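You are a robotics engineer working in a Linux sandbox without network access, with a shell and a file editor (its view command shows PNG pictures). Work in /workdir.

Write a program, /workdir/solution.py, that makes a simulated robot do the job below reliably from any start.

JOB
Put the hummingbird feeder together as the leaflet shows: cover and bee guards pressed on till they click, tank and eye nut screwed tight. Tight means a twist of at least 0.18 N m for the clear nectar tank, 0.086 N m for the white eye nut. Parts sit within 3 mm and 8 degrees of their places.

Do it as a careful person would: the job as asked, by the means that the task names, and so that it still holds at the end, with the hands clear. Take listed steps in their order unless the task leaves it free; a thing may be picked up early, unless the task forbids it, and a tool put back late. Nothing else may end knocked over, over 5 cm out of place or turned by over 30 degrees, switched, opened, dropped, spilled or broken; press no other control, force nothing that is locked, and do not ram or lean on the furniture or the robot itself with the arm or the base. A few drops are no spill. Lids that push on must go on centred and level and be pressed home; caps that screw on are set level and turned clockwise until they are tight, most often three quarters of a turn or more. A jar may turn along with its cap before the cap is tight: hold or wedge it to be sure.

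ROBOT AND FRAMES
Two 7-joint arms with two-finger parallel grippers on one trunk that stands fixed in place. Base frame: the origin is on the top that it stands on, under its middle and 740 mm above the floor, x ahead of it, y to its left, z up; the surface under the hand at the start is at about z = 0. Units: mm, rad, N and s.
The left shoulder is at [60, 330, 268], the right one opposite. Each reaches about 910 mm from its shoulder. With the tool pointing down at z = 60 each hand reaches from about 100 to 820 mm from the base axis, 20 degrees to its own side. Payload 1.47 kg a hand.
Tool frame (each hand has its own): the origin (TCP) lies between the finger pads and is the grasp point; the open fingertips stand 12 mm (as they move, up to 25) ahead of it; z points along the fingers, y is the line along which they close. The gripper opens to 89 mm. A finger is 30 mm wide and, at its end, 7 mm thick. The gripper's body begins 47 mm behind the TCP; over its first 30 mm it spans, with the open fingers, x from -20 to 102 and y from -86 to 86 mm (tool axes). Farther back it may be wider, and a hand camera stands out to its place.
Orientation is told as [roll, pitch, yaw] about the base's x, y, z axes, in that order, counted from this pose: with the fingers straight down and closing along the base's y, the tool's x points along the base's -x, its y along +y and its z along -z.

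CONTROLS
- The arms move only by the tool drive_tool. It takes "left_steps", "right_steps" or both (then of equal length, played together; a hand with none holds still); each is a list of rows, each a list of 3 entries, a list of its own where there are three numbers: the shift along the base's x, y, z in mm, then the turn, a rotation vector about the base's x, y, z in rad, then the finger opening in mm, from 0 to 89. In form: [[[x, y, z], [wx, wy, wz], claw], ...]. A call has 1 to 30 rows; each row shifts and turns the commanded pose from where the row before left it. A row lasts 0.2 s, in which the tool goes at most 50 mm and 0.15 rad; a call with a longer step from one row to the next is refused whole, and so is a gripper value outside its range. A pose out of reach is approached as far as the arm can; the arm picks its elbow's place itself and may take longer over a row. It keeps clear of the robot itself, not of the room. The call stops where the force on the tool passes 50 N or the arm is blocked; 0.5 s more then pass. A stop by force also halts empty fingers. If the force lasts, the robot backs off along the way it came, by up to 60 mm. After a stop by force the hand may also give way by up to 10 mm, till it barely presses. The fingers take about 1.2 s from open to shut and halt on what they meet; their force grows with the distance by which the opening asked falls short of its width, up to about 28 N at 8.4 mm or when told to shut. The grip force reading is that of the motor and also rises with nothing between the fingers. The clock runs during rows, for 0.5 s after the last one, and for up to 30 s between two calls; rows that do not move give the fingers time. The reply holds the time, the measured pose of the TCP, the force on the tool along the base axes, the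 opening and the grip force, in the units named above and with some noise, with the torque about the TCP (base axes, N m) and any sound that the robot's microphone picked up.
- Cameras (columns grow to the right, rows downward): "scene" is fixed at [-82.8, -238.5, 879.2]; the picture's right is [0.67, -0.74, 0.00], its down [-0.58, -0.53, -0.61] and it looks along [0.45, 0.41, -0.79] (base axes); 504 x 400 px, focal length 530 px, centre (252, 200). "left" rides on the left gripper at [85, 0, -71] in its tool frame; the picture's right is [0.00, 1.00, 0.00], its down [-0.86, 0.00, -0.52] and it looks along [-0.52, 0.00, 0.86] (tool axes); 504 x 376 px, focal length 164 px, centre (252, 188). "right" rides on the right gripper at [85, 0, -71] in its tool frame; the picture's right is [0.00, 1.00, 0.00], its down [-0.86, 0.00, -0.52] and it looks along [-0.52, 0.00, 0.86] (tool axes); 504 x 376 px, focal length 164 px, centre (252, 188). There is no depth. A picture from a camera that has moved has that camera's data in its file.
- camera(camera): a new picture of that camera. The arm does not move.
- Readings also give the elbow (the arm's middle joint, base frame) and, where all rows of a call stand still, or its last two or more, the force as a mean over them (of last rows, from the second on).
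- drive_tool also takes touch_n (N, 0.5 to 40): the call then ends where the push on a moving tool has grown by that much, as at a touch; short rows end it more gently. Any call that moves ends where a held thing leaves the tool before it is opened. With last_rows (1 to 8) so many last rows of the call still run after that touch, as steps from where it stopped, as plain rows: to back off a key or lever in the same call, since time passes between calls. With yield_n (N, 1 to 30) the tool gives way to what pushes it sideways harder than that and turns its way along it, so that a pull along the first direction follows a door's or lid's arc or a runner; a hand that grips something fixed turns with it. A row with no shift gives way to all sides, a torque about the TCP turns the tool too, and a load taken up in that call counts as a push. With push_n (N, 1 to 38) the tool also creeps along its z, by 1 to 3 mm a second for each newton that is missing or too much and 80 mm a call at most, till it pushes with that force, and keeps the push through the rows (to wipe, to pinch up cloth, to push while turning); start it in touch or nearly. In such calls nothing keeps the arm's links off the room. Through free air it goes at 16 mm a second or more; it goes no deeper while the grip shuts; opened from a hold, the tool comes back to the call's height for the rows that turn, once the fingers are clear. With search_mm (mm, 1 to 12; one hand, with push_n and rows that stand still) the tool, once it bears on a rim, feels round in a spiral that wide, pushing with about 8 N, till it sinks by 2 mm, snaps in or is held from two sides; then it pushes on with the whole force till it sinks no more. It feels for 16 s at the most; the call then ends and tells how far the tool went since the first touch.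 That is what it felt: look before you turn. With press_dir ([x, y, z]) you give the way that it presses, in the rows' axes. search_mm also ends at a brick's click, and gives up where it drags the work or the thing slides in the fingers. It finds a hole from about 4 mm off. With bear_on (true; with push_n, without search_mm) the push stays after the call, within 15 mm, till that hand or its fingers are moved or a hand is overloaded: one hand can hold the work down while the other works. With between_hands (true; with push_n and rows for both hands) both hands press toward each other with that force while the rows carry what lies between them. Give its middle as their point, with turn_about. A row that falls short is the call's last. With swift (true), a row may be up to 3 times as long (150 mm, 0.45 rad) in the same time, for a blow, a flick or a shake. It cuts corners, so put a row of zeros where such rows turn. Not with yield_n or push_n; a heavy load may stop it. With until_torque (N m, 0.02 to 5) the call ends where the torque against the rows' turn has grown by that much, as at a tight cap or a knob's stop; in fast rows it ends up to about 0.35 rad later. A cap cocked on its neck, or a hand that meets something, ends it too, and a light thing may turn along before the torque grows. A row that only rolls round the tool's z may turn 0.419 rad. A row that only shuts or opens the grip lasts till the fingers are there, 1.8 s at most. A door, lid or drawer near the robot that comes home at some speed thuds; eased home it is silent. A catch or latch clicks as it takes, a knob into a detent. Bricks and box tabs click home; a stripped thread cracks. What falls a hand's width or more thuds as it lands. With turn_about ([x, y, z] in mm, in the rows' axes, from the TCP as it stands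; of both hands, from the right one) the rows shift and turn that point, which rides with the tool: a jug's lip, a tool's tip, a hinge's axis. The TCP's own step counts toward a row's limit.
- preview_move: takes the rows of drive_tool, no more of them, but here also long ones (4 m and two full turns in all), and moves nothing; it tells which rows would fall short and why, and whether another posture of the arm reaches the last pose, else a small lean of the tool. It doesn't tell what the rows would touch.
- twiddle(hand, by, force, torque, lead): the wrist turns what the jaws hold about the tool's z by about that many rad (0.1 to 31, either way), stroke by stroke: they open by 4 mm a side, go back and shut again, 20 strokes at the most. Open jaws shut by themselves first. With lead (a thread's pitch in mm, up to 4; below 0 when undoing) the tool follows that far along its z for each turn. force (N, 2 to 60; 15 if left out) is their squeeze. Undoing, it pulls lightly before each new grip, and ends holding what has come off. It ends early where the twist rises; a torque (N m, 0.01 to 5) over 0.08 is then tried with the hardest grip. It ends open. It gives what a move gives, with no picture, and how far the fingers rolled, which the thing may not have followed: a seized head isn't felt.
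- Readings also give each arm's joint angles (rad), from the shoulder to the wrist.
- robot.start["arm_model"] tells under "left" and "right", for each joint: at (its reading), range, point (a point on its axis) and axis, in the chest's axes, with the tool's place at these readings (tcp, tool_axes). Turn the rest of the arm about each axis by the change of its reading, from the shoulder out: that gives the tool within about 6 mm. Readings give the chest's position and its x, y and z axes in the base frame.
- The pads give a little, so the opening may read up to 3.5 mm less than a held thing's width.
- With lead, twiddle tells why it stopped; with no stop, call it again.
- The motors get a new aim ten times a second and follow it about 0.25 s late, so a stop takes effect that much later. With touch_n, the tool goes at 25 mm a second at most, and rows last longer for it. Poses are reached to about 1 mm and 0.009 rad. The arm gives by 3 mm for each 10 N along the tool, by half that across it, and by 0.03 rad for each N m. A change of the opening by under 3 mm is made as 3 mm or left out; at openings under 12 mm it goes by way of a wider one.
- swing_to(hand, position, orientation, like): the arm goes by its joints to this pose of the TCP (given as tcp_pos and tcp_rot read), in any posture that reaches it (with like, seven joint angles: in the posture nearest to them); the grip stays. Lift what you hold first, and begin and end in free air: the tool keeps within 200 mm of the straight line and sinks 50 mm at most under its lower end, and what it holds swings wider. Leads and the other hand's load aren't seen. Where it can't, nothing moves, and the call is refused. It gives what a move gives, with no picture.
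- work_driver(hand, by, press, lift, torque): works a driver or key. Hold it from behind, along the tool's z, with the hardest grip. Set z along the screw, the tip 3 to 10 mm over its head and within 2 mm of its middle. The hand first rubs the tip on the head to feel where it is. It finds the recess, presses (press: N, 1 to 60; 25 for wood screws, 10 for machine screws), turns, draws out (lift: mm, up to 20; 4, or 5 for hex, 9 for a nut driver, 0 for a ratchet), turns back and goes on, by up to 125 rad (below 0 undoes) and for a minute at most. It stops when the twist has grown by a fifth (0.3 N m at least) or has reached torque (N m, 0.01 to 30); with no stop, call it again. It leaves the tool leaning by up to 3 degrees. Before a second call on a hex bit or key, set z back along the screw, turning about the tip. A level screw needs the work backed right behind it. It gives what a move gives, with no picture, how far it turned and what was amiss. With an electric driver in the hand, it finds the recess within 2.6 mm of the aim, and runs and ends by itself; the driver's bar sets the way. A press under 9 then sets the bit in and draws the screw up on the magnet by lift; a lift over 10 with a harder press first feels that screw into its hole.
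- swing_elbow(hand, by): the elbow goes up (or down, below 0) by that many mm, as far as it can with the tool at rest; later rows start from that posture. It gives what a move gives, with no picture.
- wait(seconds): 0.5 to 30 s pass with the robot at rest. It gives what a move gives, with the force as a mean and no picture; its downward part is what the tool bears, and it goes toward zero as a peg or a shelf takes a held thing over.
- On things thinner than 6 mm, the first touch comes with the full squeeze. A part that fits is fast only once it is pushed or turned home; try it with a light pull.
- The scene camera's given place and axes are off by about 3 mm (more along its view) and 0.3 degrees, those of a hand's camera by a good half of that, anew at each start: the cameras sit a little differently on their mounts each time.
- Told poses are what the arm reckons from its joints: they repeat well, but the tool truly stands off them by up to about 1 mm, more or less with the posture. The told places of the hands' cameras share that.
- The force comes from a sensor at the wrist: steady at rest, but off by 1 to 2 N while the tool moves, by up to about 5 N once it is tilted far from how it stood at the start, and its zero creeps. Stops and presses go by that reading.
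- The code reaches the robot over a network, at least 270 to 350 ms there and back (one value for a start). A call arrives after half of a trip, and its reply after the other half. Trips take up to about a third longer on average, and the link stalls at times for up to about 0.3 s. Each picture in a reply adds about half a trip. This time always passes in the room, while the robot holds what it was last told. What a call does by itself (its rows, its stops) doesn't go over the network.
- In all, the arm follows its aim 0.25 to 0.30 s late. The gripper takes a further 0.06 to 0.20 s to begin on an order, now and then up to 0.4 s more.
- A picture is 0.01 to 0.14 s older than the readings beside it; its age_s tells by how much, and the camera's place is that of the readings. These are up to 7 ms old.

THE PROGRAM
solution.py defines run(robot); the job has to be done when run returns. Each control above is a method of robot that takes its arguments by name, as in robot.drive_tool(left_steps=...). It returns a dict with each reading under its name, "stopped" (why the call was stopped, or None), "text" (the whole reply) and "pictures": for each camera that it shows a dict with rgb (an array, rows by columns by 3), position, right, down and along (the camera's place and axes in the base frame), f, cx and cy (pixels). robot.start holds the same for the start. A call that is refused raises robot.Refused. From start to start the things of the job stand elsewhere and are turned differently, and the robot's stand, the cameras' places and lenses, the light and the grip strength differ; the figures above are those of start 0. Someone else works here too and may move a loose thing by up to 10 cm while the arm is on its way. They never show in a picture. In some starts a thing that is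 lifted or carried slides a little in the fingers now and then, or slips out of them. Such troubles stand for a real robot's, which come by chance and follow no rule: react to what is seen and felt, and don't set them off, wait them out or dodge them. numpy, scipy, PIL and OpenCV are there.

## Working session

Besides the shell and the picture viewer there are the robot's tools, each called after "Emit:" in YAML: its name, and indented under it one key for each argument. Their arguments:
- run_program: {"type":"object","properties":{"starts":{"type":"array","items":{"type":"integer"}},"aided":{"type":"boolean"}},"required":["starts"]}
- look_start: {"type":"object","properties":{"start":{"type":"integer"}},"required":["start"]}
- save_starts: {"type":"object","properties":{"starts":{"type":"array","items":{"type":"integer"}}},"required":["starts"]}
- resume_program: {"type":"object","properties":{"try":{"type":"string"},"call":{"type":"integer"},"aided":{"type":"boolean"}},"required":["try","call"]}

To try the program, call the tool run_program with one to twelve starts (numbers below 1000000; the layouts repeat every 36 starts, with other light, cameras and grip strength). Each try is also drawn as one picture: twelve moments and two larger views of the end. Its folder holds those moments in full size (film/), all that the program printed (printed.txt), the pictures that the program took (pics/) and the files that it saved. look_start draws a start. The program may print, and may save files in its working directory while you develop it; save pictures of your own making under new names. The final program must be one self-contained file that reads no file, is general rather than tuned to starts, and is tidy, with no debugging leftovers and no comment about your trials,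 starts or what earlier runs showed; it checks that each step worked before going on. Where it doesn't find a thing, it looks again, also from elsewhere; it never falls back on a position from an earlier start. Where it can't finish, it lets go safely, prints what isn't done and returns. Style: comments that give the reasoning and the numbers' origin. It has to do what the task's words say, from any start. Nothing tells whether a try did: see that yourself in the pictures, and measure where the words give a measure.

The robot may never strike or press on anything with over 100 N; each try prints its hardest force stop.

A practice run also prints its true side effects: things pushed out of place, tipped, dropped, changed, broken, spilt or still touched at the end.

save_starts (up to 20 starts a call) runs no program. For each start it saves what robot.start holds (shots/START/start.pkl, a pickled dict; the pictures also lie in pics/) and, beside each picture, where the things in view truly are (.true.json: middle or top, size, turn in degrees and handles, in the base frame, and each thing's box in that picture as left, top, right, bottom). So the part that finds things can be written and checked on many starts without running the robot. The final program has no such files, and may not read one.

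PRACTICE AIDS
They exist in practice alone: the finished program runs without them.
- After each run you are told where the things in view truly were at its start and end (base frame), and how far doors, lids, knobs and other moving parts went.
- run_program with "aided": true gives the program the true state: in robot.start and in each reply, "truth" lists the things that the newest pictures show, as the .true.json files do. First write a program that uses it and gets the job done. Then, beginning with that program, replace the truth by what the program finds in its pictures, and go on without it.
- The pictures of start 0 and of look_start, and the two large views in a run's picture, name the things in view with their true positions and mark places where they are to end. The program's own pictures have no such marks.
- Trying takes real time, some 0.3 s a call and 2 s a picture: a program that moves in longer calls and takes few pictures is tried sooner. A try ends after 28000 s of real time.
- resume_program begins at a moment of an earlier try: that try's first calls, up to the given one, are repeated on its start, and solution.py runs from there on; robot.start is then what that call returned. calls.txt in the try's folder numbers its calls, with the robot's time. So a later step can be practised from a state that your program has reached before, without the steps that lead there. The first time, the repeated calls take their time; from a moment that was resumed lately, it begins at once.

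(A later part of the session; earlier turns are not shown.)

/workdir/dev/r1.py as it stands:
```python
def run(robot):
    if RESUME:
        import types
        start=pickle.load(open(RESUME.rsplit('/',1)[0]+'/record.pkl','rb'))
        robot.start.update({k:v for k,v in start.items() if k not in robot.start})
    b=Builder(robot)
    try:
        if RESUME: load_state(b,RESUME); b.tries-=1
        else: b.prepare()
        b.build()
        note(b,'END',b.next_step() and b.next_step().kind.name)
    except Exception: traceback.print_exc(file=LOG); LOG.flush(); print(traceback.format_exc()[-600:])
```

Emit:
resume_program:
  try: "023_start0"
  call: 365

```text
start 0: the program ran to its end; ended at 1150 s after 356 calls; force stops 6, the hardest at 73 N; side effects: feeder thumb nut is still touched; picture: runs/024_start0/film.png
truly, at the start (base frame, mm): feeder basin middle [456.0, 264.0, 12.0], turned -98.0 degrees; green perch middle [55.0, 174.0, 8.0], turned -32.0 degrees; white feeder flower middle [473.0, 60.0, 6.0], turned 11.0 degrees; green perch middle [206.0, 243.0, 8.0], turned 144.0 degrees; white feeder flower middle [557.0, -33.0, 6.0], turned 31.0 degrees; green perch middle [362.0, 53.0, 8.0], turned -136.0 degrees; white feeder flower middle [427.0, -98.0, 6.0], turned 12.0 degrees; green perch middle [352.0, 195.0, 8.0], turned 27.0 degrees; white feeder flower middle [362.0, -103.0, 6.0], turned -8.0 degrees; red rain hat middle [375.0, 494.0, 15.0], turned -174.0 degrees; green ant moat middle [497.0, 514.0, 11.0], turned 164.0 degrees; feeder cover middle [178.0, 534.0, 16.0], turned 60.0 degrees; yellow bee guard middle [503.0, -26.0, 8.0], turned -118.0 degrees; yellow bee guard middle [423.0, -26.0, 8.0], turned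 19.0 degrees; yellow bee guard middle [319.0, -52.0, 8.0], turned 162.0 degrees; yellow bee guard middle [457.0, -160.0, 8.0], turned 108.0 degrees
truly, at the end (base frame, mm): feeder basin middle [412.0, -25.0, 12.0], turned 70.0 degrees; green perch middle [235.0, 595.0, 140.0], turned -107.0 degrees; white feeder flower middle [276.0, 724.0, 149.0], turned -67.0 degrees; green perch middle [289.0, 767.0, 145.0], turned 73.0 degrees; white feeder flower middle [249.0, 638.0, 146.0], turned 30.0 degrees; green perch middle [429.0, 76.0, 10.0], turned -22.0 degrees; white feeder flower middle [219.0, 695.0, 148.0], turned 20.0 degrees; green perch middle [348.0, 655.0, 143.0], turned -13.0 degrees; white feeder flower middle [306.0, 668.0, 148.0], turned 49.0 degrees; red rain hat middle [260.0, 677.0, 265.0], turned 154.0 degrees; green ant moat middle [260.0, 677.0, 291.0], turned 131.0 degrees; feeder cover middle [261.0, 681.0, 146.0], turned -107.0 degrees; yellow bee guard middle [248.0, 636.0, 160.0], turned -175.0 degrees; yellow bee guard middle [305.0, 667.0, 161.0], turned 176.0 degrees; yellow bee guard middle [217.0, 694.0, 161.0], turned 129.0 degrees; clear nectar tank middle [260.0, 678.0, 228.0], turned -117.0 degrees
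Trouble: the feeder is not to be found.
Trouble: the left hand did not arrive (stopped in row 20 (left hand): the force on the tool passed its limit at 65 N (the readings are from after the stop); the commanded pose is now the measured one).
Trouble: the left hand did not arrive (stopped in row 6 (left hand): the force on the tool passed its limit at 68 N (the readings are from after the stop); the commanded pose is now the measured one).
Trouble: the left hand did not arrive (stopped in row 5 (left hand): the force on the tool passed its limit at 50 N (the readings are from after the stop); the commanded pose is now the measured one).
Trouble: the left hand did not arrive (stopped in row 5 (left hand): the force on the tool passed its limit at 50 N (the readings are from after the stop); the commanded pose is now the measured one).
Trouble: the left hand did not arrive (stopped in row 6 (left hand): the force on the tool passed its limit at 73 N (the readings are from after the stop); the commanded pose is now the measured one).
Trouble: the left hand did not arrive (stopped in row 6 (left hand): the force on the tool passed its limit at 55 N (the readings are from after the stop); the commanded pose is now the measured one).
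```

```bash
cd /workdir && cat runs/024_start0/notes.txt | cut -c1-170 | awk '!/plan/ || !s[$3 $4 $5 $11]++' | head -150
```

```text
#0 306s ===== bee guard try 1
#0 306s plan bee guard [423.2 -26.9  -0.2] yaw 3.9 tilt 0.2 left Seat cost 0.85 w 16.0 lean 0>0 to [416. 277.  39.]
#5 311s inspect bee guard True [422.7 -26.8   1. ] yaw 1.3 tilt 0.2 (0.89, 1.0, 2) 19
#5 312s plan bee guard [422.7 -26.8   1. ] yaw 1.3 tilt 0.2 left Seat cost 0.86 w 16.0 lean 0>0 to [416. 277.  39.]
#18 325s held bee guard [-4.14  0.24  5.16] [-0.32  3.56  0.23] moved 1.06 found 0.66 0.88
#18 325s feeder covered basin [459.1 258.7  16.7] yaw -113.0 tilt 0.1 0.85
#22 333s touch bee guard [0.2  0.8  2.27]
#23 337s press 15 [ 0.8 -0.5 -0.3] [-3.6  0.8 13.9] []
#24 341s press 22 [ 1.7 -0.8 -0.6] [-4.  -0.2 20.7] []
#25 345s press 30 [ 2.1 -0.6 -4.8] [-4.6 -2.6 29.9] ['snap']
#31 354s feeder covered basin [456.4 260.2  16.8] yaw -112.5 tilt 0.1 0.79
#31 354s seated bee guard [-0.43 -0.21  2.7 ] 10.46 0.97
#31 354s ===== bee guard try 1
#36 359s inspect bee guard True [503.3 -26.6   0.1] yaw -4.4 tilt 0.3 (0.89, 0.99, 2) 19
#48 374s held bee guard [-1.48  0.13  1.55] [ 0.27 -2.95  0.24] moved 0.43 found 0.76 0.83
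#48 374s feeder covered basin [456.2 260.3  16.4] yaw -112.5 tilt 0.1 0.85
#50 381s touch bee guard [ 1.05 -0.24  1.65]
#51 385s press 15 [ 1.  -0.1 -0.3] [-4.1  0.1 15.4] []
#52 389s press 22 [ 1.9 -0.3 -1.5] [-5.3  0.6 22.6] ['snap']
#59 396s feeder covered basin [458.9 259.5  16.6] yaw -111.6 tilt 0.1 0.85
#59 396s seated bee guard [-1.26  0.25  1.96] 13.65 0.93
#59 396s ===== bee guard try 1
#64 401s inspect bee guard True [318.6 -52.3   0.2] yaw -18.9 tilt 0.5 (0.9, 1.0, 2) 19
#79 416s held bee guard [-1.96  0.16  2.13] [-0.22  0.32 -0.29] moved 0.33 found 0.92 0.93
#79 416s feeder covered basin [458.7 259.4  16.5] yaw -111.8 tilt 0.1 0.90
#82 423s touch bee guard [0.82 0.07 1.79]
#83 426s press 15 [ 0.6 -0.4 -0.4] [-4.6  0.6 14.8] []
#84 431s press 22 [ 1.1  0.2 -1.7] [-5.  -0.7 21.1] ['snap']
#91 439s feeder covered basin [459.9 259.7  16.5] yaw -112.5 tilt 0.1 0.89
#91 439s seated bee guard [-0.24 -0.22  0.66] 8.13 1.00
#91 439s ===== bee guard try 1
#91 439s plan bee guard [ 456.5 -160.8   -0.1] yaw 4.0 tilt 0.1 left Seat cost 0.87 w 16.0 lean 0>0 to [442. 217.  39.]
#96 445s inspect bee guard True [ 456.3 -160.7    0.8] yaw 5.5 tilt 0.2 (0.91, 1.0, 2) 19
#96 445s plan bee guard [ 456.3 -160.7    0.8] yaw 5.5 tilt 0.2 left Seat cost 0.88 w 16.0 lean 0>0 to [442. 217.  39.]
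#107 461s held bee guard [-1.83 -0.04  2.54] [-0.36 -5.62  0.12] moved 0.71 found 0.76 0.86
#107 461s feeder covered basin [459.8 259.8  16.6] yaw -112.4 tilt 0.1 0.86
#110 468s touch bee guard [0.05 0.02 1.88]
#111 473s press 15 [ 1.4 -0.4 -0.2] [-3.6  1.  14.6] []
#112 478s press 22 [ 1.5 -0.2 -1.5] [-3.   0.5 19.4] ['snap']
#118 485s feeder covered basin [461.  259.3  16.6] yaw -112.3 tilt 0.1 0.85
#118 485s seated bee guard [-0.28  0.48  2.51] 7.99 0.96
#118 485s ===== tank try 1
#118 486s plan tank [357.8 646.6   4.8] yaw -0.0 tilt 1.5 left Seat cost 1.12 w 54.0 lean 1>0 to [461. 259.  28.]
#123 493s inspect tank True [363.2 642.1   1.3] yaw 1.5 tilt 0.6 (0.82, 0.53, 2) 19
#123 493s plan tank [363.2 642.1   1.3] yaw 1.5 tilt 0.6 left Seat cost 1.12 w 54.0 lean 1>0 to [461. 259.  28.]
#139 512s held tank [ 1.31 -0.02 -2.51] [ 0.13 -0.84 -1.1 ] moved 1.09 found 0.72 0.85
#139 512s feeder covered basin [460.7 258.7  16.3] yaw -112.4 tilt 0.1 0.86
#142 521s touch tank [ 0.38 -0.01  6.2 ]
#146 550s turn 4.73 156.90 [0.  0.2 7.3] None
#148 555s twist 0.03 4.73
#157 592s turn 4.56 154.50 [-1.1  0.4  7.5] None
#159 596s twist 0.03 9.29
#168 645s turn 4.53 153.70 [-0.4  0.3  7.1] None
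#170 650s twist 0.12 13.83
#180 665s turn 0.05 154.90 [-3.5  1.3 19.6] None
#182 669s twist 0.15 13.88
#183 671s turn 0.06 154.80 [-3.2  1.5 22.4] None
#185 676s twist 0.18 13.93
#186 678s turn 0.06 154.60 [-3.6  1.5 24.1] None
#188 683s twist 0.21 13.99
#189 685s turn 0.06 154.40 [-2.8  1.  24.5] None
#191 690s twist 0.24 14.05
#192 692s turn 0.05 154.20 [-4.8  1.6 28.6] None
#194 697s twist 0.24 14.10
#195 700s turn 0.06 153.90 [-2.4  1.6 28.9] None
#197 704s twist 0.26 14.16
#198 707s turn 0.05 153.50 [-3.2  1.6 30.8] None
#200 711s twist 0.29 14.21
#207 719s feeder covered basin [469.5 256.5  16.8] yaw -106.4 tilt 0.0 0.63
#207 719s feeder again [469.4 256.5  16.5] yaw -116.8 tilt 0.0 0.85
#207 719s stem [0.34 0.19 0.4 ] 0.83
#207 719s seated tank [-0.05  1.12  0.56] 0.35 0.83
#207 719s ===== rain hat try 1
#207 719s plan rain hat [374.3 494.6   1.1] yaw -0.6 tilt 0.1 left Seat cost 0.16 w 24.0 lean 0>0 to [469. 256. 136.]
#212 725s inspect rain hat True [374.7 494.2   1.3] yaw -0.1 tilt 0.4 (0.94, 1.0, 2) 19
#224 739s held rain hat [0.77 0.26 0.68] [-0.04  0.13 -0.09] moved 1.36 found 0.73 0.98
#224 739s feeder covered basin [469.  257.1  16.8] yaw -117.5 tilt 0.0 0.78
#224 739s stem [0.86 0.12 0.  ] 0.78
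#229 759s touch rain hat [0.39 0.26 0.97]
#235 765s feeder rain hat [469.5 257.1 136.7] yaw 167.5 tilt 0.5 0.85
#235 765s seated rain hat [0.18 0.27 0.72] 0.38 0.88
#235 765s ===== ant moat try 1
#235 765s plan ant moat [495.1 515.4   3.4] yaw -3.6 tilt 0.4 left Seat cost 0.04 w 46.0 lean 0>0 to [469. 257. 166.]
#240 770s inspect ant moat True [497.1 513.5   0.2] yaw -0.5 tilt 0.5 (0.85, 0.99, 2) 19
#254 785s held ant moat [ 0.84  0.25 -0.27] [-0.08  0.1   0.03] moved 0.70 found 0.60 0.65
#254 785s feeder rain hat [469.4 257.  136.3] yaw 167.5 tilt 0.5 0.87
#259 799s touch ant moat [ 0.45  0.06 -0.11]
#265 806s feeder rain hat [469.8 257.  136.6] yaw 167.5 tilt 1.1 0.85
#265 806s seated ant moat [0.02 0.53 0.02] 0.24 0.91
#265 806s ===== eye nut try 1
#265 807s plan eye nut [193.5 349.5  15.2] yaw -99.8 tilt 101.5 left Spot cost 3.71 w 29.0 lean 34>58 to [477.   2.   2.]
#274 816s inspect eye nut True [194.4 349.9  14.8] yaw -103.1 tilt 99.7 (0.75, 0.73, 2) 19
#287 837s held eye nut [1.27 0.14 2.58] [-0.02 -9.46 -0.41] moved 2.96 found 0.60 0.68
#295 848s ===== eye nut try 2
#300 854s inspect eye nut True [476.8   1.5   2.9] yaw 59.0 tilt 0.4 (0.75, 0.9, 2) 19
#317 880s held eye nut [ 2.22  0.05 -0.86] [ 0.47 -1.45 -1.15] moved 1.37 found 0.69 0.82
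#317 880s feeder rain hat [469.3 256.9 136.4] yaw 167.5 tilt 0.9 0.87
#319 889s touch eye nut [ 0.63 -0.    9.81]
#322 967s after search [2.03 3.3  9.41]
#327 986s held eye nut [ 3.72 -0.43 -3.76] [ 0.61 -1.61 -0.4 ] moved 0.93 found 0.71 0.89
#327 986s feeder rain hat [469.  258.5 138.8] yaw 167.4 tilt 3.0 0.09
#327 986s feeder again [430.7 188.7 135.9] yaw 167.5 tilt 0.7 0.20
#331 1000s held eye nut [ 4.92  0.04 -5.32] [ 0.24 -2.18  0.5 ] moved 0.73 found 0.82 0.68
#331 1000s feeder rain hat [469.5 259.2 137.6] yaw 167.4 tilt 3.0 0.09
#331 1001s feeder again [430.7 189.4 135.8] yaw 167.5 tilt 0.7 0.20
#335 1014s held eye nut [ 4.06  0.14 -3.68] [ 0.19 -1.79  0.29] moved 0.90 found 0.66 0.73
#335 1014s feeder rain hat [468.9 256.3 144.1] yaw 167.0 tilt 12.3 0.19
#335 1014s feeder again [468.9 256.3 144.1] yaw 167.0 tilt 12.3 0.19
#335 1014s TROUBLE the feeder is not to be found
#338 1048s TROUBLE the left hand did not arrive (stopped in row 20 (left hand): the force on the tool passed its limit at 65 N (the readings are from after the stop); the
#341 1067s TROUBLE the left hand did not arrive (stopped in row 6 (left hand): the force on the tool passed its limit at 68 N (the readings are from after the stop); the 
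#344 1084s TROUBLE the left hand did not arrive (stopped in row 5 (left hand): the force on the tool passed its limit at 50 N (the readings are from after the stop); the 
#347 1098s TROUBLE the left hand did not arrive (stopped in row 5 (left hand): the force on the tool passed its limit at 50 N (the readings are from after the stop); the 
#350 1115s TROUBLE the left hand did not arrive (stopped in row 6 (left hand): the force on the tool passed its limit at 73 N (the readings are from after the stop); the 
#353 1132s TROUBLE the left hand did not arrive (stopped in row 6 (left hand): the force on the tool passed its limit at 55 N (the readings are from after the stop); the 
#356 1176s END eye nut
```

```bash
cd /workdir && grep -E '^(31[3-9]|32[0-9]|33[0-3]|14[0-9]|15[0-9]|28[0-9]|29[0-5]) ' runs/024_start0/log.txt | grep -v ' cam \| pre '| cut -c1-250
```

```text
140 dri l 3  p [460.5, 258.0, 179.9] r [ 0.    0.   -1.17] F [0.0, -0.2, 0.2] Tz 0.0 op 53.1 sw -1 q7 2.171 
141 dri l 1  p [460.8, 258.5, 180.6] r [ 0.    0.   -1.18] F [-0.2, -0.2, -0.1] Tz 0.0 op 53.1 sw -1 q7 2.159 
142 dri l 23 {'touch_n': 7} p [461.1, 258.6, 160.3] r [ 0.    0.   -1.18] F [-0.5, 0.2, 1.1] Tz 0.0 op 53.1 sw -1 q7 2.157 ['stopped in row 17 (left hand): touch']
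143 wai l 0 {'seconds': 0.5} p [461.1, 258.6, 160.3] r [ 0.    0.   -1.18] F [-0.5, 0.1, 0.8] Tz -0.01 op 53.1 sw -1 q7 2.157 
143 wai r 0 {'seconds': 0.5} p [259.3, -676.3, 350.2] r [-0.    0.    2.09] F [0.6, -0.2, -0.1] Tz 0.01 op 89.0 sw 12 q7 0.136 
144 wai l 0 {'seconds': 0.5} p [461.1, 258.6, 160.3] r [ 0.    0.   -1.18] F [-0.5, 0.0, 0.6] Tz 0.0 op 53.1 sw -1 q7 2.157 
144 wai r 0 {'seconds': 0.5} p [259.3, -676.3, 350.2] r [-0.    0.    2.09] F [0.5, -0.3, 0.1] Tz 0.01 op 89.0 sw 12 q7 0.136 
145 dri l 30 {'push_n': 8, 'until_torque': 0.10800000000000001} p [462.1, 258.7, 158.4] r [0.   0.   2.15] F [-0.8, 0.9, 7.0] Tz 0.03 op 53.1 sw -2 q7 -0.791 
146 dri l 18 {'push_n': 8, 'until_torque': 0.10800000000000001} p [462.2, 258.5, 156.9] r [ 0.   -0.    0.37] F [0.0, 0.2, 7.3] Tz 0.04 op 53.1 sw -2 q7 -2.552 
147 wai l 0 {'seconds': 0.5} p [462.3, 258.5, 156.9] r [ 0.   -0.    0.37] F [-0.5, 0.6, 7.1] Tz 0.03 op 53.1 sw -2 q7 -2.553 
147 wai r 0 {'seconds': 0.5} p [259.3, -676.3, 350.2] r [-0.    0.    2.09] F [0.6, -0.4, -0.1] Tz 0.01 op 89.0 sw 12 q7 0.136 
148 wai l 0 {'seconds': 0.5} p [462.3, 258.5, 156.9] r [ 0.   -0.    0.37] F [-0.5, 0.6, 7.1] Tz 0.03 op 53.1 sw -2 q7 -2.552 
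148 wai r 0 {'seconds': 0.5} p [259.3, -676.3, 350.2] r [-0.    0.    2.09] F [0.5, -0.2, -0.1] Tz 0.02 op 89.0 sw 12 q7 0.136 
149 dri l 1  p [462.2, 258.5, 156.9] r [ 0.   -0.    0.37] F [-0.4, 0.2, 0.5] Tz 0.0 op 65.9 sw -2 q7 -2.553 
150 dri l 13  p [460.3, 259.1, 161.0] r [ 0.   -0.   -1.35] F [-0.3, 0.2, 0.6] Tz 0.0 op 65.9 sw 0 q7 1.963 
151 dri l 1  p [462.6, 258.1, 158.1] r [ 0.   -0.   -1.36] F [-0.5, -0.2, 0.4] Tz -0.01 op 65.9 sw 0 q7 1.96 
152 dri l 1  p [462.5, 258.2, 157.2] r [ 0.   -0.   -1.36] F [-0.2, 0.1, 0.6] Tz 0.0 op 65.9 sw 0 q7 1.96 
153 wai l 0 {'seconds': 0.5} p [462.6, 258.2, 157.2] r [ 0.   -0.   -1.36] F [-0.2, 0.2, 0.6] Tz -0.01 op 65.9 sw 0 q7 1.96 
153 wai r 0 {'seconds': 0.5} p [259.3, -676.3, 350.2] r [-0.    0.    2.09] F [0.7, -0.3, -0.1] Tz 0.01 op 89.0 sw 12 q7 0.136 
154 wai l 0 {'seconds': 0.5} p [462.6, 258.2, 157.2] r [ 0.   -0.   -1.36] F [-0.1, 0.2, 0.6] Tz 0.0 op 65.9 sw 0 q7 1.96 
154 wai r 0 {'seconds': 0.5} p [259.3, -676.3, 350.2] r [-0.    0.    2.09] F [0.6, -0.3, 0.1] Tz 0.02 op 89.0 sw 12 q7 0.136 
155 dri l 1  p [462.4, 258.2, 157.4] r [ 0.   -0.   -1.36] F [-0.4, 0.0, 0.7] Tz -0.01 op 54.1 sw 0 q7 1.955 
156 dri l 30 {'push_n': 8, 'until_torque': 0.10800000000000001} p [464.0, 259.0, 155.3] r [0.   0.   1.95] F [-1.7, 1.1, 8.7] Tz 0.03 op 54.1 sw -1 q7 -1.002 
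157 dri l 16 {'push_n': 8, 'until_torque': 0.10800000000000001} p [464.3, 258.6, 154.5] r [ 0.   -0.01  0.36] F [-1.1, 0.4, 7.5] Tz 0.04 op 54.1 sw -1 q7 -2.58 
158 wai l 0 {'seconds': 0.5} p [464.3, 258.6, 154.5] r [ 0.   -0.01  0.36] F [-1.1, 0.5, 7.4] Tz 0.04 op 54.1 sw -1 q7 -2.58 
158 wai r 0 {'seconds': 0.5} p [259.3, -676.3, 350.2] r [-0.    0.    2.09] F [0.6, -0.2, -0.4] Tz 0.01 op 89.0 sw 12 q7 0.136 
159 wai l 0 {'seconds': 0.5} p [464.3, 258.6, 154.5] r [ 0.   -0.01  0.36] F [-1.1, 0.6, 7.5] Tz 0.02 op 54.1 sw -1 q7 -2.58 
159 wai r 0 {'seconds': 0.5} p [259.3, -676.3, 350.2] r [-0.    0.    2.09] F [0.6, -0.3, -0.3] Tz 0.01 op 89.0 sw 12 q7 0.136 
280 dri l 5 {'touch_n': 5} p [227.9, 342.2, 30.6] r [-0.01 -0.56  2.92] F [-0.2, 0.0, 0.3] Tz -0.02 op 40.3 sw -1 q7 -0.049 
281 dri l 1  p [227.8, 342.3, 30.5] r [-0.01 -0.56  2.92] F [-0.1, 0.2, 0.7] Tz -0.01 op 28.8 sw -1 q7 -0.049 
282 dri l 2  p [227.8, 341.9, 61.1] r [-0.01 -0.56  2.92] F [-0.4, -0.1, 0.5] Tz -0.03 op 28.8 sw -3 q7 -0.04 
284 dri l 26  p [335.3, 83.2, 50.2] r [0.   1.01 2.62] F [-0.2, 0.0, 0.5] Tz -0.01 op 28.8 sw -29 q7 2.538 
286 dri l 3  p [410.0, 41.0, 50.7] r [0.   1.01 2.62] F [-0.4, 0.1, 0.0] Tz 0.0 op 28.8 sw -31 q7 2.435 
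288 dri l 2  p [462.8, 9.5, 46.5] r [-0.    1.01  2.61] F [-0.5, 0.2, 0.3] Tz -0.01 op 28.8 sw -35 q7 2.337 
289 dri l 1  p [462.8, 10.0, 46.3] r [-0.    1.01  2.62] F [-0.3, -0.1, 0.4] Tz 0.02 op 28.8 sw -35 q7 2.337 
290 dri l 1  p [462.7, 10.1, 46.3] r [-0.    1.01  2.62] F [-0.2, 0.0, 0.4] Tz -0.01 op 28.8 sw -35 q7 2.337 
291 dri l 1  p [463.8, 9.2, 45.5] r [0.01 1.   2.62] F [-0.2, -0.1, 0.3] Tz 0.0 op 28.8 sw -35 q7 2.33 
292 dri l 1  p [462.9, 9.9, 45.6] r [-0.    1.01  2.61] F [-0.1, 0.1, -0.1] Tz -0.02 op 28.8 sw -35 q7 2.335 
293 dri l 10 {'touch_n': 3} p [463.3, 10.1, 37.7] r [-0.    1.02  2.61] F [-0.2, -0.1, 1.3] Tz -0.01 op 28.8 sw -36 q7 2.328 ['stopped in row 8 (left hand): touch']
294 dri l 1  p [463.3, 10.1, 37.7] r [-0.    1.02  2.61] F [-0.2, 0.0, 0.7] Tz -0.01 op 40.6 sw -36 q7 2.328 
295 dri l 2  p [450.5, 17.1, 47.0] r [-0.01  1.02  2.61] F [-0.3, -0.2, 0.5] Tz 0.01 op 40.6 sw -35 q7 2.344 
313 dri l 30  p [430.4, 180.1, 286.0] r [ 0.    0.01 -2.05] F [-0.5, -0.3, 0.0] Tz -0.02 op 8.0 sw -23 q7 1.763 
315 dri l 3  p [470.3, 256.9, 285.4] r [-0.    0.   -2.05] F [-0.1, -0.2, 0.5] Tz -0.01 op 8.0 sw -24 q7 1.566 
316 swi l 0 {'by': 400} p [470.2, 257.0, 285.0] r [-0.    0.   -2.05] F [0.0, -0.5, 0.2] Tz -0.02 op 8.0 sw -10 q7 1.396 ['left hand out of reach, approached as far as the arm can: row 1']
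318 dri l 1  p [469.0, 257.0, 256.8] r [ 0.01 -0.   -2.05] F [-0.1, -0.1, 0.2] Tz -0.02 op 8.0 sw -10 q7 1.393 
319 dri l 18 {'touch_n': 7} p [469.5, 257.0, 248.4] r [ 0.01 -0.   -2.05] F [0.2, 0.2, 0.8] Tz -0.02 op 8.0 sw -9 q7 1.388 ['stopped in row 10 (left hand): touch']
320 dri l 3 {'push_n': 9, 'search_mm': 3} p [470.8, 259.3, 248.0] r [ 0.01 -0.01 -2.07] F [-2.4, -2.0, 9.1] Tz -0.01 op 8.0 sw -8 q7 1.349 ['the left tool went since the first touch: [1.1, 2.0, 0.0]']
321 dri l 1  p [471.1, 260.2, 248.0] r [ 0.01 -0.01 -2.05] F [0.4, -1.6, 3.2] Tz -0.02 op 8.0 sw -8 q7 1.363 
322 dri l 12 {'touch_n': 7} p [470.9, 260.3, 248.0] r [ 0.01 -0.01 -2.05] F [0.2, -1.3, 1.1] Tz -0.03 op 8.0 sw -8 q7 1.363 ['stopped in row 4 (left hand): touch']
323 dri l 3  p [470.4, 261.0, 260.4] r [ 0.01 -0.01 -2.05] F [-0.3, -0.1, -2.4] Tz -0.01 op 8.0 sw -9 q7 1.367 
324 dri l 3  p [429.7, 181.1, 286.0] r [-0.    0.   -2.05] F [-0.3, -0.1, -2.1] Tz -0.01 op 8.0 sw -8 q7 1.573 
326 dri l 3  p [469.7, 257.2, 285.8] r [-0.    0.   -2.05] F [-0.2, 0.3, -2.2] Tz -0.01 op 8.0 sw -8 q7 1.367 
328 dri l 3  p [428.6, 181.7, 284.9] r [-0.    0.   -2.05] F [-0.1, -0.1, -2.5] Tz -0.02 op 8.0 sw -8 q7 1.576 
330 dri l 3  p [469.2, 257.5, 286.0] r [-0.    0.   -2.05] F [-0.3, -0.2, -2.6] Tz -0.01 op 8.0 sw -9 q7 1.37 
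332 dri l 3  p [429.6, 180.9, 285.3] r [ 0.01 -0.   -2.05] F [-0.4, 0.1, -2.0] Tz -0.01 op 8.0 sw -9 q7 1.581 
```

```bash
cd /workdir && wc -l src/* && cat mk.sh
```

```text
   194 src/10_geom.py
   192 src/20_parts.py
   186 src/30_robot.py
   347 src/40_vision.py
   230 src/45_scene.py
    99 src/50_rig.py
   360 src/60_plan.py
   132 src/70_move.py
   191 src/75_look.py
   480 src/80_job.py
  2411 total
#!/bin/sh
# ./mk.sh [runs/NNN_startS/state_CALL.pkl]
cd /workdir && (cat src/*.py dev/log.py; if [ -n "$1" ]; then echo "RESUME='/workdir/$1'"; else echo "RESUME=None"; fi; cat dev/r1.py) > solution.py && python3 -m py_compile solution.py
```

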